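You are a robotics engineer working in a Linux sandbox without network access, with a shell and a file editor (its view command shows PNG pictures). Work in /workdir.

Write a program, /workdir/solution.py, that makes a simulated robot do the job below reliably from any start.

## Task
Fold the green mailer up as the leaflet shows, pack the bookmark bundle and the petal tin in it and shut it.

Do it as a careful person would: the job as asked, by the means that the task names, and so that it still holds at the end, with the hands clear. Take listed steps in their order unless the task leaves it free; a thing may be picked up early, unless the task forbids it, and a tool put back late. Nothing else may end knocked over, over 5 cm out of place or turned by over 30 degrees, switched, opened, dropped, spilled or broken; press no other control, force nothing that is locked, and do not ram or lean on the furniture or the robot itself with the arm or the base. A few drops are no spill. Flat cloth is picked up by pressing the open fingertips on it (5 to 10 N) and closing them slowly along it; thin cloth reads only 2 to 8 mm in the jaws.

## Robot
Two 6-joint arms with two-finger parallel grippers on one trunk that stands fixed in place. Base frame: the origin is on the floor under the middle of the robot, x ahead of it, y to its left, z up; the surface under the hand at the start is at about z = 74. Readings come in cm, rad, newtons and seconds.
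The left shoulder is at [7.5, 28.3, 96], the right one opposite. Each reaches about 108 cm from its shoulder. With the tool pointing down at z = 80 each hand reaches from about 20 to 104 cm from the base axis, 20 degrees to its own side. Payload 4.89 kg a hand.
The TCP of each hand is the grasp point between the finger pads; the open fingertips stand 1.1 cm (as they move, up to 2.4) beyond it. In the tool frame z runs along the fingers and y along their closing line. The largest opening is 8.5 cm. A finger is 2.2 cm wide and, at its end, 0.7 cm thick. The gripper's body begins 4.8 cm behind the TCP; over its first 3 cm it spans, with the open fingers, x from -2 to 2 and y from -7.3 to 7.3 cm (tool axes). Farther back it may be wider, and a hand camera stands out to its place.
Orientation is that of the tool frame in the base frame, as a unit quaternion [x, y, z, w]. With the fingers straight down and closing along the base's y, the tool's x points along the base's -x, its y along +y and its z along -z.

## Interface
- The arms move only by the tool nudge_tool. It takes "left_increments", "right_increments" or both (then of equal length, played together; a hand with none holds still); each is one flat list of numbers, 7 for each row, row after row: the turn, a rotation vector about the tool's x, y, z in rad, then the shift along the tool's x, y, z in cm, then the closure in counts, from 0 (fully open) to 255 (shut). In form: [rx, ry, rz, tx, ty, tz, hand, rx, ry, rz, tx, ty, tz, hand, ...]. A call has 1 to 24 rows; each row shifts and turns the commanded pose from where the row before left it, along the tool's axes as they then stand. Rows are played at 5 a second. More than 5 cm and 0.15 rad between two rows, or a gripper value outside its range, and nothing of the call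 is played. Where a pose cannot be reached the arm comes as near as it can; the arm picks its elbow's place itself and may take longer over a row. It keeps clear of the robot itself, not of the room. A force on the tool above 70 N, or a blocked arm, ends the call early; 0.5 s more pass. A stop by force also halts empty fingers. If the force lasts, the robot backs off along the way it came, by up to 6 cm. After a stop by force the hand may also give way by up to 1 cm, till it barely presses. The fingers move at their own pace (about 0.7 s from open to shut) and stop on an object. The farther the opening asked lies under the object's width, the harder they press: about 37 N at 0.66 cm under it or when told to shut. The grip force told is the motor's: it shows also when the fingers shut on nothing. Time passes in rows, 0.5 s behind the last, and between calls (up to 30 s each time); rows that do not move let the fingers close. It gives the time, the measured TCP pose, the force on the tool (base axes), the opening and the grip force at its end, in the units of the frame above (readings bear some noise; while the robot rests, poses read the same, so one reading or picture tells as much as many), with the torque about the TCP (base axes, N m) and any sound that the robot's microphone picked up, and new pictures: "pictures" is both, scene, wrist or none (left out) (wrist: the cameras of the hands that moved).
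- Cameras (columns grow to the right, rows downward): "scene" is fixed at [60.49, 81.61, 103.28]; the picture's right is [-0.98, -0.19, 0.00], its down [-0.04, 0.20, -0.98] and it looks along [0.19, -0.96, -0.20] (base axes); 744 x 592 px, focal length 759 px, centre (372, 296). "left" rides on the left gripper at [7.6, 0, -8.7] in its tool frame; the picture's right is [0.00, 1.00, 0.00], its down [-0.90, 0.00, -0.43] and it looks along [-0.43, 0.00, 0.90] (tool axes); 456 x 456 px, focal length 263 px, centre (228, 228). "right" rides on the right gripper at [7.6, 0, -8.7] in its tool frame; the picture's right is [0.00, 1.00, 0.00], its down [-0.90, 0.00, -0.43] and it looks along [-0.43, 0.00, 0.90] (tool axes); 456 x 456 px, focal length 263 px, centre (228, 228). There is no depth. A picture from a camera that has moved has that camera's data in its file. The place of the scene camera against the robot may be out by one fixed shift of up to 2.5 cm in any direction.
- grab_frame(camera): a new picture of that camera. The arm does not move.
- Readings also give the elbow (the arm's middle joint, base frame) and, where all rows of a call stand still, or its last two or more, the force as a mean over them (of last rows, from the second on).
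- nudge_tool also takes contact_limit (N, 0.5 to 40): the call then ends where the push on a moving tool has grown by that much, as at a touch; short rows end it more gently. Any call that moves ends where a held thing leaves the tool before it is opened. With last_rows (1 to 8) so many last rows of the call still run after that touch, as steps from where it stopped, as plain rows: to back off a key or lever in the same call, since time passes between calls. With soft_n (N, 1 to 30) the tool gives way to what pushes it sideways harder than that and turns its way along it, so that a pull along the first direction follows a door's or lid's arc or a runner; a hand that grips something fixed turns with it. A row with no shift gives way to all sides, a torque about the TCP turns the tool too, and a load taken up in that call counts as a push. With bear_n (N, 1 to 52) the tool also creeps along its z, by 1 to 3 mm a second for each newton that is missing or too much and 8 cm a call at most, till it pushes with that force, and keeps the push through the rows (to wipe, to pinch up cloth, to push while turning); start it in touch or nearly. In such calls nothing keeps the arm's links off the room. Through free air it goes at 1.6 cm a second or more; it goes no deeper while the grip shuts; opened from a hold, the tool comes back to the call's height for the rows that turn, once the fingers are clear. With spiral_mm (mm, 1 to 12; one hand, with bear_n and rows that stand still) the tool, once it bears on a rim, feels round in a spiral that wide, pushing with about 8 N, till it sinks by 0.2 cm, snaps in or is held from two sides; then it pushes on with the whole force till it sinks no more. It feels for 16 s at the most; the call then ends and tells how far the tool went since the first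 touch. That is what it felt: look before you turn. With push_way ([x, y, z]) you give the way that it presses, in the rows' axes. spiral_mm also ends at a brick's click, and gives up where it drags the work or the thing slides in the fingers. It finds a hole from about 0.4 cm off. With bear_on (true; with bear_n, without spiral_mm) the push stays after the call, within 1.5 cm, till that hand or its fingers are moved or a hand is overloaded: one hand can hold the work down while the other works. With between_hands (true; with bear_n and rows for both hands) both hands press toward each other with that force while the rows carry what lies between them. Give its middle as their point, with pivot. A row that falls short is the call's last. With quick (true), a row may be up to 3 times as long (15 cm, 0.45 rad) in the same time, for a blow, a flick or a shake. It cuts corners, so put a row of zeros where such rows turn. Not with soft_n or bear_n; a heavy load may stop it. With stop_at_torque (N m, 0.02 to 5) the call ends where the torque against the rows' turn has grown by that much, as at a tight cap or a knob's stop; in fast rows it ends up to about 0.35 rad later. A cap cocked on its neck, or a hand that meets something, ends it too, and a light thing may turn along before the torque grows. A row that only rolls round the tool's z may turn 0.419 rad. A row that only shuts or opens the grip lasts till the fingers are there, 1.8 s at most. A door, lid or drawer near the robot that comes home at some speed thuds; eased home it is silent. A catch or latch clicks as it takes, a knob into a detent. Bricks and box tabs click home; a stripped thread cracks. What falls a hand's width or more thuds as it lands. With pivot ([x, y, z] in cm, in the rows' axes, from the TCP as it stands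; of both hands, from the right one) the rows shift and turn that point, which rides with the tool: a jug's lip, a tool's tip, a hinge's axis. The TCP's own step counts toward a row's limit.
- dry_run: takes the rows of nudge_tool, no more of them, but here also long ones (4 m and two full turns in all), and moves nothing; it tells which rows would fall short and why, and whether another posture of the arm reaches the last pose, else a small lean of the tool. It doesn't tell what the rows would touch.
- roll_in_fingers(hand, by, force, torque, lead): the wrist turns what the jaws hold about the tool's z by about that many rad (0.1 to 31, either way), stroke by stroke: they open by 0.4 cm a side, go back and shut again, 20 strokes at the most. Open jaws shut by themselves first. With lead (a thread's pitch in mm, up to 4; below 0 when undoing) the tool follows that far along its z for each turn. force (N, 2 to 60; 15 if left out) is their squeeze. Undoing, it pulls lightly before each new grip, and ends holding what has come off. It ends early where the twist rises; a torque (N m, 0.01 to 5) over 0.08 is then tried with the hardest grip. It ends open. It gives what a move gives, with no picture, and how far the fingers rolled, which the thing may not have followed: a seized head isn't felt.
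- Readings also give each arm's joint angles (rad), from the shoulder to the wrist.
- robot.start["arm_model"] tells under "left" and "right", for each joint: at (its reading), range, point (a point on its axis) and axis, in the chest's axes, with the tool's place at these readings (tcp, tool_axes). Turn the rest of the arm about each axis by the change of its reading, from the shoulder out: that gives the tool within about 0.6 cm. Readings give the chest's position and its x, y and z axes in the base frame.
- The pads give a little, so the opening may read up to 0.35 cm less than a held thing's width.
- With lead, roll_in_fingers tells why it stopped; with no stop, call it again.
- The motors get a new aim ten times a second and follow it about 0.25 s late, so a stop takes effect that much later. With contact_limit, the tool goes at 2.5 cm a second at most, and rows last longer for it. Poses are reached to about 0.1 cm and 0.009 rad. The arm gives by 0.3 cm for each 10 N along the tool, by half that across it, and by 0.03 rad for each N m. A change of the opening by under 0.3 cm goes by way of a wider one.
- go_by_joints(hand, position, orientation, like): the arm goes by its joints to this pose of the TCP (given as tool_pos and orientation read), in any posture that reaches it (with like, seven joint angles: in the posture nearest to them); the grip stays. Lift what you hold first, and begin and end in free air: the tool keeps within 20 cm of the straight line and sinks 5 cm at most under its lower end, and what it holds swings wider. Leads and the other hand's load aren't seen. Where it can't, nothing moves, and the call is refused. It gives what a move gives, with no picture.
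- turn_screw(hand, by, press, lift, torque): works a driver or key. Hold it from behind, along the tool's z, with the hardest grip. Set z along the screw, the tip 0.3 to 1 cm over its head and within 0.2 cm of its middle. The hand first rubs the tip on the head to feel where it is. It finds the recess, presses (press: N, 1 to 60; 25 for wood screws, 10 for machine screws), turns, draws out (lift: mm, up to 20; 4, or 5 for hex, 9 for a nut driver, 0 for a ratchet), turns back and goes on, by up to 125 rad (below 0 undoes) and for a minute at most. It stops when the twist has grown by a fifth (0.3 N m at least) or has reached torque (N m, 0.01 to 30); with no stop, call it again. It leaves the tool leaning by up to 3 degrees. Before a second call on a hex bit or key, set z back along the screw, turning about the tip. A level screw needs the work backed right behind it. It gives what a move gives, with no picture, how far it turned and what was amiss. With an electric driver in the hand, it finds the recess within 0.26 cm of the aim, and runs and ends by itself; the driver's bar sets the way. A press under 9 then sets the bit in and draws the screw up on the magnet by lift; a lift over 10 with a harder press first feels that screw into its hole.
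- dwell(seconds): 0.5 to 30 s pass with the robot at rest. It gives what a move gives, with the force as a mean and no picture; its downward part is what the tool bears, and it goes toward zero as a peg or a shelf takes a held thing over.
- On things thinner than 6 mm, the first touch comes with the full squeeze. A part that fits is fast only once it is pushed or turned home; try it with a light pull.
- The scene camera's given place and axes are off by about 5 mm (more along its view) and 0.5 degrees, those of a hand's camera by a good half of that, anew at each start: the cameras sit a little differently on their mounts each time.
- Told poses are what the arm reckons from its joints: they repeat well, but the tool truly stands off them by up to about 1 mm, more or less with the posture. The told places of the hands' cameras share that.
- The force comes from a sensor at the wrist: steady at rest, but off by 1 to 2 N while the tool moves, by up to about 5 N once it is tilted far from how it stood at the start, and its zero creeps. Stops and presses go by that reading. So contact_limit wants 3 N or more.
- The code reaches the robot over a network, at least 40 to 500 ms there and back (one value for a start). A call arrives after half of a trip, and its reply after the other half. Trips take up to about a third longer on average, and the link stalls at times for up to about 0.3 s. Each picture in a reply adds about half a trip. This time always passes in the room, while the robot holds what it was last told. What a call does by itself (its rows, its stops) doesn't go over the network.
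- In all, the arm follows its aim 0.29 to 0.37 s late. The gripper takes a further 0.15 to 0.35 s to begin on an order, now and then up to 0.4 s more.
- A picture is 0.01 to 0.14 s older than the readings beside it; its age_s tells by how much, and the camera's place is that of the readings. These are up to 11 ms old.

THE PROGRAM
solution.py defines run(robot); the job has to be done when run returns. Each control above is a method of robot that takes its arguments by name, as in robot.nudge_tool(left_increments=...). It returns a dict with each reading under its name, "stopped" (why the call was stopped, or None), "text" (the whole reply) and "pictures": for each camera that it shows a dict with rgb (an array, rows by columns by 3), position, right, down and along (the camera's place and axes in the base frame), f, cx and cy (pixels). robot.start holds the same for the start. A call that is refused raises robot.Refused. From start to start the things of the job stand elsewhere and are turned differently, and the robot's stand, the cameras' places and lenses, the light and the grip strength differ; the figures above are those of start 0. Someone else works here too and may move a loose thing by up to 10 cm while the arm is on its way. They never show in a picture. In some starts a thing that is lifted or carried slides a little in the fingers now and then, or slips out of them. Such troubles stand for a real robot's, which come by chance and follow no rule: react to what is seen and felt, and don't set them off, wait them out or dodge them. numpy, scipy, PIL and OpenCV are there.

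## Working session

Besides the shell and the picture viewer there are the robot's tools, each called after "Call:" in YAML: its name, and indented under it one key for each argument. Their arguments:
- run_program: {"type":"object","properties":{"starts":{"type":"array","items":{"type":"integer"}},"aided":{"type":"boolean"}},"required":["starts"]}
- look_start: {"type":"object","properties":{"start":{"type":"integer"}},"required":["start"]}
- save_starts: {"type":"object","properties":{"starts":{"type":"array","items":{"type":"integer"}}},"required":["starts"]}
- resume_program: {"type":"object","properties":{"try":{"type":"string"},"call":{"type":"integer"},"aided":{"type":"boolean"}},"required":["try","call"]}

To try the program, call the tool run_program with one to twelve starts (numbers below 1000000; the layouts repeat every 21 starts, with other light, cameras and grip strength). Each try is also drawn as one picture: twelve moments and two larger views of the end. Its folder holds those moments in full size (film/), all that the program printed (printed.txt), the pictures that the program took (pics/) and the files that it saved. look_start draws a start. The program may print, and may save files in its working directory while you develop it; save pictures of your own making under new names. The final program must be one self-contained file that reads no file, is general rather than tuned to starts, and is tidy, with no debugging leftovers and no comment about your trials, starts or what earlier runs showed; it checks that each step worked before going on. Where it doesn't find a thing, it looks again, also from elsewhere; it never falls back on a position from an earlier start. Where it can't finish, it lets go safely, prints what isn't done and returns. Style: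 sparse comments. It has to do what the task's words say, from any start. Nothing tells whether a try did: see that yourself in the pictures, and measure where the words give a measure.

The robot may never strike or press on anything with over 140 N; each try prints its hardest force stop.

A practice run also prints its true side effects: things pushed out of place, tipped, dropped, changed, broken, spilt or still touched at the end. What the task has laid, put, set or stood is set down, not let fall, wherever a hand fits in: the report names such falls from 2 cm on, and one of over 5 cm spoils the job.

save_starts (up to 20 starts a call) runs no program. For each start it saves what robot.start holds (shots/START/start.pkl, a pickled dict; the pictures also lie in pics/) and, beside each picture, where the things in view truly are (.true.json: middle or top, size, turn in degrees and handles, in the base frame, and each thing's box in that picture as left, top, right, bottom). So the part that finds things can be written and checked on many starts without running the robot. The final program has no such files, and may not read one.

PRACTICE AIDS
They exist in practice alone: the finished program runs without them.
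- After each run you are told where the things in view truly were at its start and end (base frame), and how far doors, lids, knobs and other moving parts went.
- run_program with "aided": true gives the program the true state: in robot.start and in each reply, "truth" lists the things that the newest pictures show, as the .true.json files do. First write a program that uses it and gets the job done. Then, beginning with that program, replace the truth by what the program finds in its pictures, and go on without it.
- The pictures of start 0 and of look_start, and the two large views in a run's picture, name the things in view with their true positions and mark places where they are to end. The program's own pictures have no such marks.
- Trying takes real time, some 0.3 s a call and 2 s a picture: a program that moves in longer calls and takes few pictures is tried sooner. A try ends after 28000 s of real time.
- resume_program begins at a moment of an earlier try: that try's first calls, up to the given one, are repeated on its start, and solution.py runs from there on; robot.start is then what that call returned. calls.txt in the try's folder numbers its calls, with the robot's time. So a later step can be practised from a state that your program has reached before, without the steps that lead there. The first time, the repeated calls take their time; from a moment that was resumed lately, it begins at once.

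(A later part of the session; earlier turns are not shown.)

```bash
cd /workdir; ls; ls dev dev/p; cat dev/mk; diff -r dev/p dev/p_074; wc -l dev/p/*
```

```text
__pycache__
dev
pics
runs
shots
solution.py
start0
tmp
dev:
base0.py
calls.py
lab.py
last
logs
mk
mock.py
ops0_proven.py
p
p_041
p_044
p_050
p_059
p_060
p_061
p_062
p_065
p_074
p_old
sheet.py
vis.py

dev/p:
core.py
dev.py
find.py
job.py
model.py
moves.py
ops0.py
#!/bin/bash
# mk "OPT updates" [run ck]   (mk final = no dev part)
cd /workdir; : > solution.py
for p in core model find moves job; do cat dev/p/$p.py >> solution.py; done
if [ "$1" != final ]; then
cat dev/p/dev.py >> solution.py; echo "OPT.update($1)" >> solution.py
if [ -n "$2" ]; then f=$(ls runs/$2*/ck_$3.json); echo "CK = json.loads('''$(cat $f)''')" >> solution.py; python3 -c "import json;print('resume','$(basename $(dirname $f))',json.load(open('$f'))['n'])"; fi
[ -n "$EXTRA" ] && cat $EXTRA >> solution.py
fi
python3 -m py_compile solution.py
diff -r dev/p/job.py dev/p_074/job.py
393,396c393,395
<     def grab_front(self, side, angle, **where):
<         free = front_grip(angle, 5, **where)
<         self.do(side, free.backed(9))
<         self.do(side, free, free.opened(0), speed=10)
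---
>     def grab_front(self, side, angle):
>         self.do(side, front_grip(angle, 5).backed(9))
>         self.do(side, front_grip(angle, 5), front_grip(angle, 0), speed=10)
399,401c398,399
<     def drop_front(self, side, angle, **where):
<         free = front_grip(angle, 3.5, **where)
<         self.do(side, free.opened(0), free, free.backed(9), speed=10)
---
>     def drop_front(self, side, angle):
>         self.do(side, front_grip(angle, 0), front_grip(angle, 3.5), front_grip(angle, 3.5).backed(9), speed=10)
441,444c439,441
<         clear_of_flap = {"x": 1.8} if self.folded(("outer", side), 25) else {}
<         self.grab_front(side, 92, **clear_of_flap)
<         self.do(side, *[front_grip(86, 0, **clear_of_flap)] * 3, swing=0.04)
<         self.drop_front(side, 86, **clear_of_flap)
---
>         self.grab_front(side, 92)
>         self.do(side, *[front_grip(86, 0)] * 3, swing=0.04)
>         self.drop_front(side, 86)
448c445
<         if not all(83.8 < self.box.folds[name] < 90 for name in ("front", "back")):
---
>         if not all(81.5 < self.box.folds[name] < 90 for name in ("front", "back")):
490a488,497
>     def latch_side(self, side, hold, pivot):
>         clicks = self.arms.clicks
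>         for _ in range(3):
>             self.roll_side(side, hold, pivot)
>             if self.arms.clicks > clicks:
>                 return
>             self.look(latched(side), [side], 32)
>             if self.rolled(side):
>                 return
> 
494c501
<         self.roll_side(side, ear_grip(0), 21.5)
---
>         self.latch_side(side, ear_grip(0), 21.5)
501c508
<         self.roll_side(side, wall_grip(0), 9.47)
---
>         self.latch_side(side, wall_grip(0), 9.47)
diff -r dev/p/moves.py dev/p_074/moves.py
54,55c54,55
< def front_grip(angle, gap, x=4.3):
<     return Pose(FRONT_HINGE + vec(x, 0, 2.0), attitude(0, 25, 0), gap).turned(turn(X, 90 - angle), FRONT_HINGE)
---
> def front_grip(angle, gap):
>     return Pose(FRONT_HINGE + vec(4.3, 0, 2.0), attitude(0, 25, 0), gap).turned(turn(X, 90 - angle), FRONT_HINGE)
  245 dev/p/core.py
  110 dev/p/dev.py
  181 dev/p/find.py
  634 dev/p/job.py
  248 dev/p/model.py
  181 dev/p/moves.py
  301 dev/p/ops0.py
 1900 total
```

```bash
cd /workdir; cat dev/p/job.py
```

```text
SURVEY = [((72, 32), 0, 32, 56), ((88, 18), 0, 30, 48), ((80, 45), 50, 30, 48), ((52, 52), 60, 30, 48)]
BETWEEN_ARMS = vec(32, 6, 0)
OVERHANG_DEPTH, TURNING_DEPTH, WORK_DEPTH = 5.5, 15.0, 9.5
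CARD, WALL = 0.32, 0.94
AJAR = {"lid": 40, "tuck": 52}


def latched(side):
    return {(name, side): 89.7 for name in ("outer", "top", "inner", "front ear", "back ear")}


class Job:
    def __init__(self, robot):
        self.arms = Arms(robot)
        self.mounts = {side: np.zeros(6) for side in NAME}
        self.box = self.edge = self.extent = self.near = self.far = self.bracing = None
        self.fast, self.brace_slack = {}, 0.0
        self.bundle = Thing("bookmark bundle", 13.0, 4.5, 1.7, 3.9)
        self.tin = Thing("petal tin", 5.2, 5.2, 1.9, 0.0)

    def steps(self):
        return [
            ("find the mailer and the things to pack", self.survey),
            ("make room for folding", self.make_room),
            ("bring the mailer to the table's edge", self.bring_blank),
            ("raise the front wall", self.raise_front),
            ("raise the back wall", self.raise_back),
            ("turn the ears in", self.turn_ears),
            ("roll the side walls over the ears", self.roll_sides),
            ("pack the bookmark bundle", lambda: self.pack(self.bundle, CARD)),
            ("pack the petal tin", lambda: self.pack(self.tin, CARD + self.bundle.height)),
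            ("fold the lid's wings and tuck flap", self.fold_lid_flaps),
            ("shut the lid", self.shut_lid),
        ]

    def insist(self, done, action, failure, tries=3):
        """Repeats an action, which ends with a look at the mailer, till it has worked."""
        for _ in range(tries):
            if done():
                return
            try:
                action()
            except Setback:
                self.let_go()
                self.look()
        if not done():
            raise Trouble(failure)

    # Moving

    def work(self, paths, **options):
        self.arms.move({side: [self.box.pose(pose, side) for pose in path] for side, path in paths.items()}, **options)

    def do(self, side, *path, **options):
        self.work({side: path}, **options)

    def press(self, side, pose, newtons):
        self.do(side, pose.raised(5), pose.raised(1))
        self.do(side, pose.raised(-newtons / STIFFNESS), speed=2.5)

    def check_grip(self, side, thickness):
        if not thickness - 0.2 < self.arms.gap(side) < thickness + 0.4:
            raise Setback("the grip missed")

    def let_go(self):
        free = {side: self.arms.measured(side, min(self.arms.gap(side) + 2.5, FULL)) for side in NAME}
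        self.arms.play({side: [pose, pose, pose, pose.backed(8)] for side, pose in free.items()}, speed=10)

    def travel(self, goals):
        """Takes hands to poses high above the table, rising first."""
        paths = {}
        for side, goal in goals.items():
            aim = self.arms.aim[side]
            paths[side] = [aim.raised(max(0, TABLE + 18 - aim.p[2])), goal]
        self.arms.move(paths, speed=22, swing=0.145)

    def rest(self, *sides):
        self.travel({side: self.bench().pose(Pose(vec(40, -23, 24), attitude(-90)), side) for side in sides})

    def within_reach(self, side, pose):
        """The table may end at a wall, which the right forearm has to stay off."""
        wall = max(self.extent[1], self.edge.local(shoulder(RIGHT))[0] + 16)
        return spare_reach(side, pose) > 0 and (side == LEFT or self.edge.local(pose.wrist)[0] + 19 < wall)

    def work_place(self, depth, yaw=None):
        """A place between the arms, that far inside the table's edge; square to the edge if no yaw is given."""
        lateral = self.edge.local(BETWEEN_ARMS)[0]
        return Place(*self.edge.point(vec(lateral, depth, 0))[:2], self.edge.yaw if yaw is None else yaw)

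    def bench(self, share=1.2):
        """Where to fold. At a slanting table, the mailer turns its side to the arm that has farther to reach."""
        turned = -share * wrap(self.edge.yaw + 90)
        return self.work_place(WORK_DEPTH + 0.03 * abs(turned), self.edge.yaw + turned)

    def share_out_work(self):
        slant = wrap(self.edge.yaw + 90)
        self.near, self.far = (RIGHT, LEFT) if slant < -15 else (LEFT, RIGHT)
        self.bracing = LEFT if slant > 15 else RIGHT

    # Looking

    def views(self, poses):
        self.travel(poses)
        return [View(self.arms.robot.grab_frame(camera=NAME[side])["pictures"][NAME[side]], self.mounts[side])
                for side in poses]

    def survey_views(self):
        for (x, y), inward, lean, distance in SURVEY:
            yield self.views({side: viewpoint(vec(x, -y * side, TABLE), 180 - inward * side, lean, distance)
                              for side in NAME})

    def search(self, find):
        return next(filter(None, map(find, self.survey_views())), None)

    def sight(self, side, target, *angle_and_distance):
        """A viewpoint, swung toward home as far as the arm needs."""
        pose, axis = viewpoint(target, *angle_and_distance), way(homeward(side, target) + 90)
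        poses = [pose.turned(turn(axis, swing), target) for swing in range(0, 41, 5)]
        return next((pose for pose in poses if self.within_reach(side, pose)), poses[-1])

    def views_of_box(self, sides, distance):
        target = self.box.point(vec(0, 3, 3))
        return self.views({side: self.sight(side, target, 180 + 45 * side, 32, distance) for side in sides})

    def look(self, expected=None, sides=NAME, distance=42):
        expected = expected or {}
        self.box = self.box.folded(expected)
        for farther in (0, 0, 10):
            views = self.views_of_box(sides, distance + farther)
            box = measure(self.box, views, expected, self.fast)
            if confirmed(box, views, share=0.45):
                moved, self.box = np.linalg.norm(box.o - self.box.o), box
                if moved < 4:
                    return views
        raise Trouble("the mailer can't be made out")

    def look_at_blank(self):
        self.box = find_blank(self.views_of_box(NAME, 50)) or self.search(find_blank)
        if not self.box:
            raise Trouble("the mailer is out of sight")

    def survey(self):
        views = []
        for more in self.survey_views():
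            views += more
            self.box = find_blank(views)
            self.edge = self.box and find_table_edge(views, self.box)
            for thing in (self.bundle, self.tin):
                thing.place = thing.place or find_thing(thing, more)
            if self.edge and self.bundle.place and self.tin.place:
                self.extent = [find_table_end(views, self.edge, self.box, side) for side in (LEFT, RIGHT)]
                return self.share_out_work()
        raise Trouble("not everything is in sight")

    def calibrate(self):
        """Finds how the cameras sit on the hands, from views all round the flat blank."""
        views = []
        for side in NAME:
            self.rest(-side)
            for bearing, lean in ((-90 * side, 6), (180, 12), (90 * side, 6)):
                views += self.views({side: self.sight(side, self.box.point(HUB), bearing, lean, 37)})
        self.box = fit(self.box, views, dict(x=2, y=2, yaw=5), list(self.mounts.values()))
        self.rest(LEFT)

    # Handling the things to pack

    def spot(self, thing):
        """Finds the thing from close by, searching the table where it has gone. Gives the nearer hand."""
        for _ in range(4):
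            top = thing.place.point(thing.height * UP)
            side = nearer_hand(top)
            self.rest(-side)
            place = find_thing(thing, self.views({side: self.sight(side, top, homeward(side, top), 5, 26, FULL)}))
            if place and np.linalg.norm(place.o - thing.place.o) < 4:
                thing.place = place
                return side
            thing.place = place or self.search(lambda views: find_thing(thing, views)) or thing.place
        raise Trouble(f"the {thing.name} is out of sight")

    def draw_near(self, thing, side, home, shift):
        """Drags the thing under fingertips that lean toward home."""
        along = thing.place.M[:, 0]
        top = thing.place.point(thing.height * UP) + along * (along @ way(home)) * (thing.length - thing.width) / 2
        start = touching(top + 0.5 * way(home), -UP, attitude(home, 38, home), 1.0)
        self.arms.play({side: [start.moved(5 * UP + 2 * way(home)), start.raised(1.2)]})
        self.arms.play({side: [start.raised(-0.5)]}, speed=2, contact_limit=4)
        start = self.arms.aim[side].raised(-0.15)
        self.arms.play({side: [start, start.moved(shift), start.moved(shift + 5 * UP)]}, speed=6)
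        thing.place = Place(*(thing.place.o + shift)[:2], thing.place.yaw)

    def pick(self, thing):
        """Grips the thing from straight above and gives the hand that holds it."""
        for _ in range(6):
            side, place = self.spot(thing), thing.place
            home = homeward(side, place.o)
            camera = home if thing.round else min(place.yaw, place.yaw + 180, key=lambda yaw: abs(wrap(yaw - home)))
            grip = touching(place.point(0.6 * UP), -UP, attitude(camera), thing.width).opened(FULL)
            inward = unit(self.bench().point(20 * side * X) - place.o)
            short = next((k for k in range(20) if self.within_reach(side, grip.moved(k * inward + 6 * UP))), 20)
            if short:
                self.draw_near(thing, side, home, (short + 2) * inward)
                continue
            self.arms.move({side: [grip.raised(4)]})
            if not self.arms.play({side: [grip]}, contact_limit=6):
                self.arms.play({side: [grip.opened(0)]})
                if abs(self.arms.gap(side) - thing.width) < 0.6:
                    return side
            free = self.arms.aim[side].opened(FULL)
            self.arms.move({side: [free, free.raised(5)]})
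        raise Trouble(f"the {thing.name} can't be gripped")

    def carry(self, thing, side, *path):
        """Sets the held thing down at the end of the path, or back where it was if it meets something too high.

        Tells whether it has slipped out of the fingers on the way.
        """
        path = [self.arms.aim[side], *path]
        for way_there in (path, path[::-1]):
            self.arms.play({side: way_there[1:-1]}, speed=14)
            if self.arms.gap(side) > 1:
                self.arms.play({side: [way_there[-1].raised(-1)]}, speed=2.5, contact_limit=4)
            slipped = self.arms.gap(side) < 1
            if slipped or self.arms.measured(side).p[2] < way_there[-1].p[2] + 1:
                break
        free = self.arms.measured(side, thing.width + 0.8)
        thing.place = Place(*free.p[:2], thing.place.yaw)
        self.arms.move({side: [free, free, free.raised(9)]}, speed=10)
        return slipped

    def room_at(self, points, side):
        """How far points lie from all that the mailer and the hands will sweep over, on that side of the bench."""
        x, y, _ = np.moveaxis(self.bench().local(points), -1, 0)
        room = [off_blank(place.local(points)) for place in self.route()]
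        room += [np.hypot(x, y) - 28, np.hypot(np.maximum(side * x - 32, 0), y) - 3, side * x - 14]
        return np.min(room, axis=0)

    def in_the_way(self, thing):
        return self.room_at(thing.place.point(thing.rim), nearer_hand(thing.place.o)).min() < 1.5

    def set_aside(self, thing, other):
        side = self.pick(thing)
        grip, rim = self.arms.aim[side], thing.place.point(thing.rim) - thing.place.o
        spots = self.edge.point(grid(np.arange(self.extent[0], self.extent[1]), np.arange(32), 0)).reshape(-1, 3)
        on_table = self.edge.local(spots[:, None] + rim).min(axis=1)[:, :2] > (self.extent[0] + 2, 3)
        spots = spots[on_table.all(axis=1) & (np.linalg.norm(spots - other.place.o, axis=1) > 16)]
        spots = spots[self.room_at(spots[:, None] + rim, side).min(axis=1) > 3]
        ends = [grip.moved(spot - thing.place.o) for spot in spots]
        ends = [end for end in ends if self.within_reach(side, end.raised(16))] or [grip]
        end = min(ends, key=lambda end: np.linalg.norm(end.p - grip.p))
        self.carry(thing, side, grip.raised(1.2), end.raised(1.2), end)

    def make_room(self):
        for thing, other in itertools.permutations((self.bundle, self.tin)):
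            for _ in range(4):
                if self.in_the_way(thing):
                    self.set_aside(thing, other)
                    self.spot(thing)
            if self.in_the_way(thing):
                raise Trouble(f"no room for the {thing.name}")

    # Sliding the flat blank

    def route(self):
        """The blank's way to the table's edge. A long turn is made close to the edge, clear of what stands behind."""
        goal = self.work_place(OVERHANG_DEPTH)
        stops, swing = [self.box, goal], wrap(goal.yaw - self.box.yaw)
        if abs(swing) > 50:
            hub, yaws = self.work_place(TURNING_DEPTH).o, (self.box.yaw, goal.yaw - 40 * np.sign(swing))
            stops[1:1] = [Place(*(hub - turn(UP, yaw) @ HUB)[:2], yaw) for yaw in yaws]
        return [self.box] + [place for a, b in zip(stops, stops[1:]) for place in a.toward(b, HUB)[1:]]

    def followed(self, route, fingers):
        """The part of the route that these fingers can follow.

        Leaning ones would climb the card pushing outward, and one that has left the table would catch on its edge.
        """
        farthest, off_table = dict.fromkeys(NAME, np.inf), dict.fromkeys(NAME, False)
        for i, place in enumerate(route):
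            tips = {side: in_notch(side, place, *finger) for side, finger in fingers.items()}
            if abs(wrap(azimuth(tips[LEFT].p - tips[RIGHT].p) - 90)) > 80:
                return route[:i]
            for side, tip in tips.items():
                distance, depth = -spare_reach(side, tip), self.edge.local(tip.p)[1]
                outward = fingers[side][-1] and distance > farthest[side] + 1
                if outward or off_table[side] and depth > -0.8 or not self.within_reach(side, tip.raised(8)):
                    return route[:i]
                farthest[side], off_table[side] = min(farthest[side], distance), off_table[side] or depth < -1
        return route

    def slide_blank(self):
        """Cages the blank between two fingers that press lightly on the table, and slides it as far as they can."""
        def paths(places, lift=0.0, **options):
            return {side: [in_notch(side, place, *finger, **options).raised(lift - depth[side]) for place in places]
                    for side, finger in fingers.items()}

        route, depth = self.route(), dict.fromkeys(NAME, 0.14)
        pairs = cages(np.sign(wrap(route[-1].yaw - route[0].yaw)) or 1)
        choices = [{RIGHT: (*right, leaning == RIGHT), LEFT: (*left, leaning == LEFT)}
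                   for leaning in (None, RIGHT, LEFT) for right, left in pairs]
< truncated lines 302-340 >
... def push_front(self):
        if not self.at_the_edge():
            self.bring_blank()
        hold, start = base_press(), front_push(-28)
        self.work({self.near: [hold.raised(8)], self.far: [start.moved(vec(0, -5, 12))]})
        self.press(self.near, hold, 20)
        self.do(self.far, start.moved(-5 * Y), start, speed=10)
        self.do(self.far, *sweep(front_push, -28, 140), *[front_push(140)] * 2)
        self.do(self.far, *sweep(front_push, 140, 60, 12), front_push(60).moved(vec(4, -4, 8)))
        self.do(self.near, hold.raised(6), speed=10)
        self.look({"front": 72})

    def raise_front(self):
        self.insist(lambda: self.folded("front", 50), self.push_front, "the front wall stays down")

    def tow(self, goal):
        """Slides the mailer by its front wall. Once that stands fast, the fingers keep above the contents."""
        def pull():
            angle, height = self.box.folds["front"] - 3, 4.2 if all(map(self.rolled, NAME)) else 1.5
            free, grip = tow_grip(angle, height, 3.4), tow_grip(angle, height, 0)
            self.rest(self.far)
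            self.travel({self.near: self.box.pose(free.backed(9).raised(6), self.near)})
            self.do(self.near, free.backed(9), free, grip, speed=10)
            self.check_grip(self.near, CARD)
            self.arms.move({self.near: [place.pose(grip, self.near) for place in self.box.toward(goal)]}, speed=10)
            self.box = self.box.moved_to(goal)
            self.do(self.near, free, free.backed(9), speed=10)
            self.look({"front": angle})

        self.insist(lambda: self.lies_at(goal, 2.5, 2, 7), pull, "the mailer can't be slid")

    def push_back(self):
        overhang = azimuth(shoulder(self.far) - self.bench().o) + 23 * self.far
        self.tow(self.work_place(WORK_DEPTH - 0.5, overhang - 90))
        start, end = back_push(-6), back_push(100)
        leans = [pose.raised(-1.1) for pose in sweep(rolling_press, 15, 48, 5)]
        self.rest(self.far)
        self.work({self.near: [rolling_press(15).raised(12)], self.far: [start.moved(vec(0, 5, 14))]})
        self.press(self.near, rolling_press(15), 22)
        self.work({self.far: [start.moved(4 * Y), start], self.near: leans}, speed=12)
        self.do(self.far, *sweep(back_push, 0, 138, 5.5))
        self.do(self.far, *sweep(back_push, 138, 100), end.moved(8 * Y), end.moved(vec(0, 14, 12)))
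        self.do(self.near, *leans[::-1], rolling_press(10).raised(-1.1))
        self.do(self.near, rolling_press(10).raised(12), speed=10)
        self.look({"back": 64, "front": 58})

    def raise_back(self):
        self.insist(lambda: self.folded("back", 48), self.push_back, "the back wall stays down")

    def square_up(self, **options):
        self.tow(self.bench(**options))
        self.rest(RIGHT, LEFT)

    def grab_front(self, side, angle, **where):
        free = front_grip(angle, 5, **where)
        self.do(side, free.backed(9))
        self.do(side, free, free.opened(0), speed=10)
        self.check_grip(side, CARD)

    def drop_front(self, side, angle, **where):
        free = front_grip(angle, 3.5, **where)
        self.do(side, free.opened(0), free, free.backed(9), speed=10)

    def push_ears(self, side):
        self.square_up()
        self.grab_front(-side, max(self.box.folds["front"], 64))
        self.do(-side, front_grip(82, 0).raised(-0.6), speed=5)
        for name, push, back in (("back ear", back_ear_push, 12), ("front ear", front_ear_push, 8)):
            if not self.folded((name, side), 76):
                self.do(side, push(-35).backed(back), push(-35))
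                self.do(side, *sweep(push, -35, 165, 9.6))
                self.do(side, *sweep(push, 165, 68, 14), push(68).backed(back))
        self.drop_front(-side, 75)
        self.look({("back ear", side): 85, ("front ear", side): 85, "front": 73, "back": 58})

    def turn_ears(self):
        for side in (self.near, self.far):
            self.insist(lambda: self.folded(("back ear", side), 76) and self.folded(("front ear", side), 76),
                        lambda: self.push_ears(side), "an ear stays out")

    def square_walls(self, side):
        """Sets both walls just short of upright, and leaves the other hand holding its side's ears together."""
        def braced(angle, roll):
            return brace(angle, roll).moved(self.brace_slack * Y)

        self.grab_front(-side, self.box.folds["front"])
        self.work({side: [braced(50, 19).backed(9).raised(8), braced(50, 19).backed(9)],
                   -side: [front_grip(92, 0).raised(-0.5)]})
        self.do(side, *sweep(lambda angle: braced(angle, 19), 50, 87, 6), speed=10)
        free = self.arms.force(side)[2]
        for depth in (0.3, 0.6, 0.85, 1.1, 1.35):
            self.do(side, *[braced(87, 12).raised(-depth)] * 2, swing=0.05, speed=3)
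            if self.arms.force(side)[2] > free + 9:
                break
        self.do(-side, front_grip(92, 0), front_grip(92, 3), front_grip(92, 3).backed(9), speed=10)
        self.do(-side, ear_grip(2.6).backed(9))
        self.do(-side, ear_grip(2.6).raised(0.8), ear_grip(2.6), speed=8)
        self.do(-side, *[ear_grip(0)] * 2)
        self.do(-side, ear_grip(0).raised(-0.6), speed=3)
        self.do(side, braced(82, 20), braced(82, 20).backed(9), braced(82, 20).backed(9).raised(8), speed=10)
        self.check_grip(-side, CARD)
        clear_of_flap = {"x": 1.8} if self.folded(("outer", side), 25) else {}
        self.grab_front(side, 92, **clear_of_flap)
        self.do(side, *[front_grip(86, 0, **clear_of_flap)] * 3, swing=0.04)
        self.drop_front(side, 86, **clear_of_flap)
        self.look({"front": 86, "back": 87, ("back ear", -side): 90, ("front ear", -side): 90}, [side], 32)
        if self.folded("back", 78):
            self.brace_slack += 0.05 * (self.box.folds["back"] - 86.5)
        if not all(83.8 < self.box.folds[name] < 90 for name in ("front", "back")):
            raise Setback("the walls aren't upright")

    def lift_flap(self, side, hold, pivot):
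        """The holding hand tilts the mailer so that a finger gets under the flat side flap and raises it."""
        under = Pose(vec(20.3, -0.5, 0.65), attitude(-90, 45, 0))
        tilted = hold.turned(turn(Y, np.degrees(3.8 / (21.5 + pivot))), pivot * X)
        self.do(side, under.moved(vec(4, -4, 20)))
        self.work({side: [under.moved(vec(4, 0, 10)), under.moved(4 * X)], -side: [tilted]})
        self.do(side, under, speed=10)
        self.do(-side, hold.raised(-0.5), speed=5, swing=0.04)
        self.do(side, *sweep(flap_push, 15, 92, 6))

    def seat_tabs(self, side):
        """Squeezes the rolled wall lightly and strokes down it, which draws its tabs into their slots."""
        clamp = roll_push(180).opened(WALL - 0.32)
        for lift in (0, 0.3, 0.6):
            self.do(side, *[clamp.opened(0).raised(lift)] * 3)
            if self.arms.gap(side) < WALL + 0.15:
                self.do(side, clamp, clamp)
                self.do(side, clamp.raised(-1.7), speed=1.5)
                self.do(side, *[clamp.raised(-1).opened(2)] * 2)
                return

    def roll_side(self, side, hold, pivot):
        """Rolls a side wall in till its tabs click, and presses it home. The other hand holds the mailer."""
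        start, clicks = 70 if self.folded(("outer", side), 25) else 5, self.arms.clicks
        if start == 5:
            self.lift_flap(side, hold, pivot)
        else:
            self.do(side, roll_push(start).moved(vec(10, -4, 10)), roll_push(start).moved(vec(10, 0, 0.5)))
        for unrolling in ([], sweep(roll_push, 165, 120), sweep(roll_push, 165, 120)):
            self.do(side, *unrolling, *sweep(roll_push, 120 if unrolling else start, 180, 6.5))
            self.seat_tabs(side)
            if self.arms.clicks > clicks:
                break
        self.do(side, roll_push(180).opened(2).backed(7), speed=10)
        self.press(side, top_press(), 30)
        self.do(side, *[top_press().raised(-30 / STIFFNESS)] * 5, top_press().raised(5), speed=10)

    def rolled(self, side):
        return self.folded(("outer", side), 82) and self.box.folds["top", side] + self.box.folds["inner", side] > 165

    def roll_first(self, side):
        self.square_up(share=0.4)
        self.square_walls(side)
        self.roll_side(side, ear_grip(0), 21.5)
        self.do(-side, ear_grip(0), ear_grip(2), ear_grip(2), ear_grip(2).backed(9), speed=10)
        self.look(latched(side) | {("front ear", -side): 85, ("back ear", -side): 85})

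    def roll_second(self, side):
        self.square_up()
        self.grab_wall(-side)
        self.roll_side(side, wall_grip(0), 9.47)
        self.drop_wall(-side)
        self.look(latched(side))

    def roll_sides(self):
        for side, roll in ((self.bracing, self.roll_first), (-self.bracing, self.roll_second)):
            self.insist(lambda: self.rolled(side), lambda: roll(side), f"the {NAME[side]} wall doesn't latch", 5)
            self.box, self.fast = self.box.folded(latched(side)), self.fast | latched(side)

    # Packing

    def close_by(self, thing):
        return np.linalg.norm(thing.place.o - self.box.o) < 21

    def packed(self, thing, height):
        place = self.close_by(thing) and find_thing(thing, self.look(), TABLE + height)
        return place and (np.abs(self.box.local(place.point(thing.rim))[:, :2]) < (8.8, 5.9)).all()

    def clear_wall(self, side):
        """Slides the box away from what leans on that wall outside, and pushes in what rests on top of it."""
        self.tow(Place(*self.box.point(-9 * side * X)[:2], self.box.yaw))
        self.rest(RIGHT, LEFT)
        self.grab_wall(-side)
        self.do(side, over_wall(15).raised(8), over_wall(15))
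        self.do(side, over_wall(7.6), over_wall(7.6), over_wall(8.6).raised(8), speed=6)
        self.drop_wall(-side)

    def put_in(self, thing, height):
        R = attitude(-90) if thing.round else attitude(0, 5, -90)
        inside = touching(vec(0, -0.1, height + 0.6), -UP, R, thing.width).opened(0)
        above = inside.raised(8.5 - height)
        side = self.pick(thing)
        flank = RIGHT if self.box.local(thing.place.o)[0] > 0 else LEFT
        beside = above.moved(vec(20 * side * flank, -3, 0))
        path = [self.box.pose(pose, side) for pose in (beside.raised(-6), beside, above.moved(-1.5 * Y), above, inside)]
        slipped = self.carry(thing, side, self.arms.aim[side].raised(1.2), *path)
        self.arms.move({side: [self.arms.aim[side].moved(self.box.M @ vec(4 * side, -8, 6))]})
        if slipped and self.close_by(thing) and not self.packed(thing, height):
            self.clear_wall(flank)

    def pack(self, thing, height):
        self.tow(self.bench())
        self.insist(lambda: self.packed(thing, height), lambda: self.put_in(thing, height),
                    f"the {thing.name} doesn't get in", 4)

    # Shutting

    def grab_wall(self, side):
        self.do(side, wall_grip(2.8).backed(8))
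        self.do(side, wall_grip(2.8), wall_grip(0), wall_grip(0).raised(-0.4), speed=10)
        self.check_grip(side, WALL)

    def drop_wall(self, side):
        self.do(side, wall_grip(0), wall_grip(2.8), wall_grip(2.8), wall_grip(2.8).backed(8), speed=10)

    def on_lid(self, pose):
        """A pose meant for the upright lid, shifted to where the lid leans."""
        back = self.box.folds["back"]
        leaning = pose.turned(turn(X, self.box.folds["lid"] + back - 87), LID_HINGE)
        return pose.moved(leaning.p - pose.p + Y * (5.65 + 5.8 * cos(back) - LID_HINGE[1]))

    def push_wing(self, side):
        def push(angle):
            return self.on_lid(wing_push(angle))

        self.do(side, push(-25).moved(vec(5, -8, 6)), push(-25).moved(vec(5, 0, 2)), push(-25))
        self.do(side, *sweep(push, -25, 175, 7))
        self.do(side, *sweep(push, 175, 75, 12), push(75).moved(vec(3, -8, 2)))

    def bend_tuck(self):
        angle = self.box.folds["tuck"]
        start, end = self.on_lid(tuck_grip(angle, 5)), tuck_grip(50, 3)
        self.do(self.near, start.moved(vec(8, -9, 3)), start.moved(vec(5, -4, 6)), start.backed(6))
        self.do(self.near, start, start.opened(0), start.opened(0), speed=10)
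        self.check_grip(self.near, CARD)
        self.do(self.near, *sweep(tuck_grip, angle, 82, 5.2))
        self.do(self.near, *sweep(tuck_grip, 82, 50, 7), end, end, end.backed(7), end.backed(7).raised(8))

    def push_lid_flaps(self):
        self.square_up()
        self.grab_wall(self.near)
        if not self.folded(("wing", self.far), 78):
            self.push_wing(self.far)
        self.grab_wall(self.far)
        self.drop_wall(self.near)
        if not self.folded(("wing", self.near), 78):
            self.push_wing(self.near)
        if not self.folded("tuck", 28):
            self.bend_tuck()
        self.drop_wall(self.far)
        self.look({("wing", self.far): 87, ("wing", self.near): 88, "tuck": 41, "lid": 0})

    def fold_lid_flaps(self):
        self.insist(lambda: all(self.folded(("wing", side), 78) for side in NAME) and self.folded("tuck", 28),
                    self.push_lid_flaps, "a flap of the lid stays out")

    def push_lid(self):
        back, tuck = self.box.folds["back"], self.box.folds["tuck"]
        lid = self.box.folds["lid"] + back - 90
        shift, shut = Y * (5.65 + 5.8 * cos(back) - LID_HINGE[1]), {"lid": 179 - back, "tuck": 85}
        if lid < 18:
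            bending = sweep(lambda angle: tuck_push(angle, lid), tuck - 12, tuck_at(lid))
        else:  # A lid that has sprung back is limp, and the push on its tuck drives the back wall out.
            lid, bending, shift = SPRUNG_LID, tuck_rebend(), 0.65 * Y
        bending, closing = ([pose.moved(shift) for pose in path] for path in (bending, sweep(lid_push, lid, 90, 2.7)))
        self.rest(self.far)
        self.press(self.far, wall_press(), 32)
        self.do(self.near, bending[0].raised(6), bending[0])
        self.do(self.near, *bending, speed=8)
        self.box = self.box.folded(AJAR)
        self.do(self.near, *closing, speed=8)
        self.do(self.near, closing[-1].raised(8), speed=10)
        self.do(self.far, wall_press().raised(8), speed=10)
        views = self.look(shut)
        if stands_out(self.box.folded(shut), views):
            self.look(AJAR | {"back": back})

    def shut_lid(self):
        self.insist(lambda: self.folded("lid", 166 - self.box.folds["back"]), self.push_lid, "the lid stays open")
        self.do(self.near, lid_press().raised(14), lid_press().raised(4))
        self.do(self.near, lid_press(), lid_press(), speed=2.5, contact_limit=12)
        self.do(self.near, lid_press().raised(14))


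def run(robot):
    job = Job(robot)
    steps = job.steps()
    for i, (_, step) in enumerate(steps):
        try:
            step()
        except (Trouble, robot.Refused) as trouble:
            job.let_go()
            print(f"Gave up: {trouble}. Not done: {'; '.join(what for what, _ in steps[i:])}.")
            return
```

```bash
cd /workdir; sed -n 296,345p dev/p/job.py; cat dev/p/moves.py
```

```text
                    for side, finger in fingers.items()}

        route, depth = self.route(), dict.fromkeys(NAME, 0.14)
        pairs = cages(np.sign(wrap(route[-1].yaw - route[0].yaw)) or 1)
        choices = [{RIGHT: (*right, leaning == RIGHT), LEFT: (*left, leaning == LEFT)}
                   for leaning in (None, RIGHT, LEFT) for right, left in pairs]
        fingers = max(choices, key=lambda fingers: len(self.followed(route, fingers)))
        route = self.followed(route, fingers)
        if len(route) < 2:
            raise Trouble("the mailer is out of reach")
        self.travel({side: path[0] for side, path in paths(route[:1], 8, clear=1.2).items()})
        free = {side: self.arms.force(side)[2] for side in NAME}
        self.arms.move(paths(route[:1], 1, clear=1.2), speed=10)
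        self.arms.move(paths(route[:1], clear=1.2), speed=2)
        for side in NAME:
            depth[side] += np.clip((3 + free[side] - self.arms.force(side)[2]) / STIFFNESS, -0.08, 0.12)
        # One row for each place keeps the hands in step.
        self.arms.move(paths(route[:1] * 2 + route), speed=12, contact_limit=30)
        self.arms.move(paths(route[-1:], 4, clear=1.2), speed=10)
        self.box = self.box.moved_to(route[-1])

    def lies_at(self, goal, across, deep, degrees):
        lateral, depth, _ = goal.local(self.box.o)
        return abs(lateral) < across and abs(depth) < deep and abs(wrap(self.box.yaw - goal.yaw)) < degrees

    def at_the_edge(self):
        return self.lies_at(self.work_place(OVERHANG_DEPTH), 3, 1.8, 10)

    def bring_blank(self):
        for _ in range(10):
            self.look_at_blank()
            if self.at_the_edge():
                return self.calibrate()
            try:
                self.slide_blank()
            except Setback:
                self.let_go()
        raise Trouble("the mailer doesn't follow the fingers")

    # Folding the box

    def folded(self, name, degrees):
        return self.box.folds[name] >= degrees

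    def push_front(self):
        if not self.at_the_edge():
            self.bring_blank()
        hold, start = base_press(), front_push(-28)
        self.work({self.near: [hold.raised(8)], self.far: [start.moved(vec(0, -5, 12))]})
        self.press(self.near, hold, 20)


FRONT_HINGE, BACK_HINGE, LID_HINGE = vec(0, -5.65, HALF), vec(0, 5.65, HALF), vec(0, 5.95, 5.94)
LID_LENGTH, SPRUNG_LID = 10.92, 52
HUB = vec(0, 4.7, 0)


def sweep(pose_at, start, end, step=8.0):
    return [pose_at(a) for a in np.linspace(start, end, int(abs(end - start) / step) + 2)]


def notch(x, y, slope=0.0):
    """An inner corner of the blank's outline, and the outward normals of its two edges."""
    return vec(x, y, 0), np.array([np.sign(x) * X, unit(vec(np.sign(x) * slope, np.sign(y), 0)), UP])


def cages(sense):
    """Pairs of opposite notches in which two fingers can turn the blank in that sense."""
    pairs = [(notch(14.2 * sense, -5.77), notch(-14.2 * sense, 5.77))]
    pairs += [(notch(14.2 * s, -5.77), notch(-8.25 * s, 21.72, 0.36)) for s in (1, -1)]
    return pairs + [pair[::-1] for pair in pairs]


def in_notch(side, place, corner, normals, leaning, clear=0.15):
    """Shut fingers that stand on the table in a notch: upright, or leaning toward their shoulder."""
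    home = azimuth(shoulder(side) - place.point(corner))
    R = attitude(home, 30 * leaning, home)
    size = np.abs(normals @ turn(UP, home - place.yaw)) @ vec(0.35 if leaning else 1.1, 0.55, 0)
    spot = place.point(corner + np.linalg.solve(normals, size + vec(clear, clear, 0)))
    return Pose(spot + leaning * (0.17 * way(home) - 1.1 * R[:, 0]), R)


# The poses below are the right hand's, in the mailer's frame. The left hand's are their mirror images.

def on_panel(hinge, out, up, angle, r, R):
    """Fingertips behind a panel that has swung from out toward up, r from its hinge."""
    along, push = out * cos(angle) + up * sin(angle), up * cos(angle) - out * sin(angle)
    return touching(hinge + r * along - HALF * push, push, R)


def base_press():
    return touching(vec(0, 2.5, 2 * HALF), -UP, attitude(0, 30, 30))


def front_push(angle):
    R = attitude(-90, ramp(angle, (0, 140), (45, 20)), -90)
    return on_panel(FRONT_HINGE + 3 * X, -Y, UP, angle, ramp(angle, (0, 140), (5.2, 4.0)), R)


def tow_grip(angle, height, gap):
    return Pose(FRONT_HINGE + height * UP, attitude(180), gap).turned(turn(X, 90 - angle), FRONT_HINGE)


def front_grip(angle, gap, x=4.3):
    return Pose(FRONT_HINGE + vec(x, 0, 2.0), attitude(0, 25, 0), gap).turned(turn(X, 90 - angle), FRONT_HINGE)


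def rolling_press(lean):
    spot = vec(0, -2.4, 2 * HALF)
    return Pose(spot + Y, attitude(-90)).turned(turn(X, lean), spot)


def back_push(angle):
    R = attitude(90, ramp(angle, (10, 50, 90, 138), (45, 65, 50, 30)), 90)
    return on_panel(BACK_HINGE, Y, UP, angle, ramp(angle, (55, 105), (21.0, 8.5)), R)


def back_ear_push(angle):
    wall = ramp(angle, (0, 40, 100, 160), (72, 77, 72, 59))
    R = attitude(0, ramp(angle, (40, 160), (42, 20)), ramp(angle, (0, 50, 160), (12, 0, -70)))
    hinge = BACK_HINGE + 9 * X + ramp(angle, (-35, 0), (2.3, 1.5)) * vec(0, cos(wall), sin(wall))
    return on_panel(hinge, X, vec(0, -sin(wall), cos(wall)), angle, 3.5, R)


def front_ear_push(angle, wall=82):
    hinge = FRONT_HINGE + vec(9, -2 * cos(wall), 2 * sin(wall))
    return on_panel(hinge, X, vec(0, sin(wall), cos(wall)), angle, 3.3, attitude(-90, 90 - wall, -90))


def ear_grip(gap):
    return Pose(vec(9.08, 0.95, 0.82), attitude(-90, 28, -90), gap)


def brace(angle, roll):
    """The open hand lies on its side with one finger behind the back wall and the other over the base."""
    R = turn(X, -roll) @ attitude(180, 77, 0)
    corner = R @ vec(-1.1, FULL / 2, reach_of_fingers(FULL))
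    return Pose(vec(7.9, 5.82, 3.3) - corner, R, FULL).turned(turn(X, angle - 87), BACK_HINGE)


def flap_push(angle):
    R = turn(X, ramp(angle, (20, 70), (0, 9))) @ attitude(-90, 45, 0)
    return on_panel(vec(9.32, -0.5, HALF), X, UP, angle, 11.0, R)


def roll_push(angle):
    """The inner finger rolls the inner wall over the ears while the outer one stays behind the outer wall."""
    top, lean = min(0.8 * angle, 90), ramp(angle, (45, 90, 135, 170), (45, 25, 10, 0))
    R = attitude(-90, lean, 0)
    along, push = vec(-sin(angle), 0, cos(angle)), vec(-cos(angle), 0, -sin(angle))
    across = vec(cos(lean), 0, -sin(lean))
    lead = max(0, *(-(thick * across + back * R[:, 2]) @ push for thick, back in ((0.6, 0.05), (1.2, 0.7))))
    edge = vec(9.32 - 0.67 * sin(top), -0.5, 5.96 + 0.67 * cos(top)) + 4.4 * along - (HALF + lead) * push
    gap = max(0.0, (9.47 + ramp(angle, (135, 180), (0.3, 0)) - edge[0]) / cos(lean))
    return Pose(edge + across * gap / 2 - R[:, 2] * reach_of_fingers(gap), turn(X, 9) @ R, gap)


def top_press():
    return touching(vec(8.8, -0.5, 6.11), -UP, roll_push(180).R)


def wall_grip(gap):
    return Pose(vec(8.98, -2.5, 2.2), attitude(-90, 18, -90), gap)


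def over_wall(x):
    return Pose(vec(x, -2, 6.8), attitude(-90, 18, -90))


def wall_press():
    R = attitude(0, 15, 0)
    return Pose(vec(9.47, -2.5, 6.15) + 0.5 * R[:, 0], R)


def lid_axes(angle):
    return vec(0, -sin(angle), cos(angle)), vec(0, -cos(angle), -sin(angle))


LID_END = LID_HINGE + LID_LENGTH * lid_axes(-3)[0]


def wing_push(angle):
    """The push starts low on the wing, or the lid would give way instead."""
    along, inward = lid_axes(-3)
    R = attitude(-90, 25, ramp(angle, (-25, 10, 60, 170), (0, 25, 10, -80)))
    hinge = LID_HINGE + 8.2 * X + ramp(angle, (50, 100), (3.6, 5.8)) * along
    return on_panel(hinge, X, inward, angle, ramp(angle, (50, 100), (3.4, 3.7)), R)


def tuck_grip(angle, gap=0.0):
    return Pose(LID_END + X + 2 * UP, attitude(0, 20, 0), gap).turned(turn(X, angle - 3), LID_END)


def tuck_at(lid):
    return ramp(lid, (0, 55, 66, 74, 90), (105, 108, 108, 100, 90))


def lid_push(lid, gap=4.1):
    """One finger leads the lid down while the other keeps the tuck bent in."""
    tuck, lean = tuck_at(lid), ramp(lid, (20, 55, 63, 74, 90), (0, 22, 22, 10, 0))
    down, behind = lid_axes(lid + tuck)
    drop = (HALF * cos(tuck) - HALF + gap * cos(lid - lean)) / sin(tuck)
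    front = LID_HINGE + 2 * X + LID_LENGTH * lid_axes(lid)[0] + drop * down - HALF * behind
    R = attitude(0, lean, -90)
    return Pose(front + vec(0, cos(lean), sin(lean)) * gap / 2 - R[:, 2] * reach_of_fingers(gap), R, gap)


def tuck_push(angle, lid):
    """The front finger bends the tuck in till the hand stands ready to lead the lid down."""
    end, crease = lid_push(lid), LID_HINGE + LID_LENGTH * lid_axes(lid)[0]
    tip = end.p + end.R[:, 1] * (end.gap / 2 + 0.3)
    return end.moved(crease + turn(X, angle - tuck_at(lid)) @ (tip - crease) - tip)


def astride(tuck):
    """One fingertip rests on the half-shut lid and the other on its tuck."""
    along, inward = lid_axes(SPRUNG_LID)
    crease = LID_HINGE + 2 * X + LID_LENGTH * along
    front = crease + ramp(tuck, (60, 108), (4.3, 3.45)) * lid_axes(SPRUNG_LID + tuck)[0]
    span = crease - 3 * along - HALF * inward - front
    R, gap = attitude(0, azimuth(span[1:]), -90), np.linalg.norm(span)
    return Pose(front + span / 2 - R[:, 2] * reach_of_fingers(gap), R, gap)


def tuck_rebend():
    """Bends the tuck in once more, on a lid that has sprung back half way."""
    return [astride(30).moved(vec(0, 3, 5)), astride(30), *sweep(astride, 30, tuck_at(SPRUNG_LID), 6)]


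def lid_press():
    return touching(vec(0, -3.8, 6.1), -UP, attitude(0))
```

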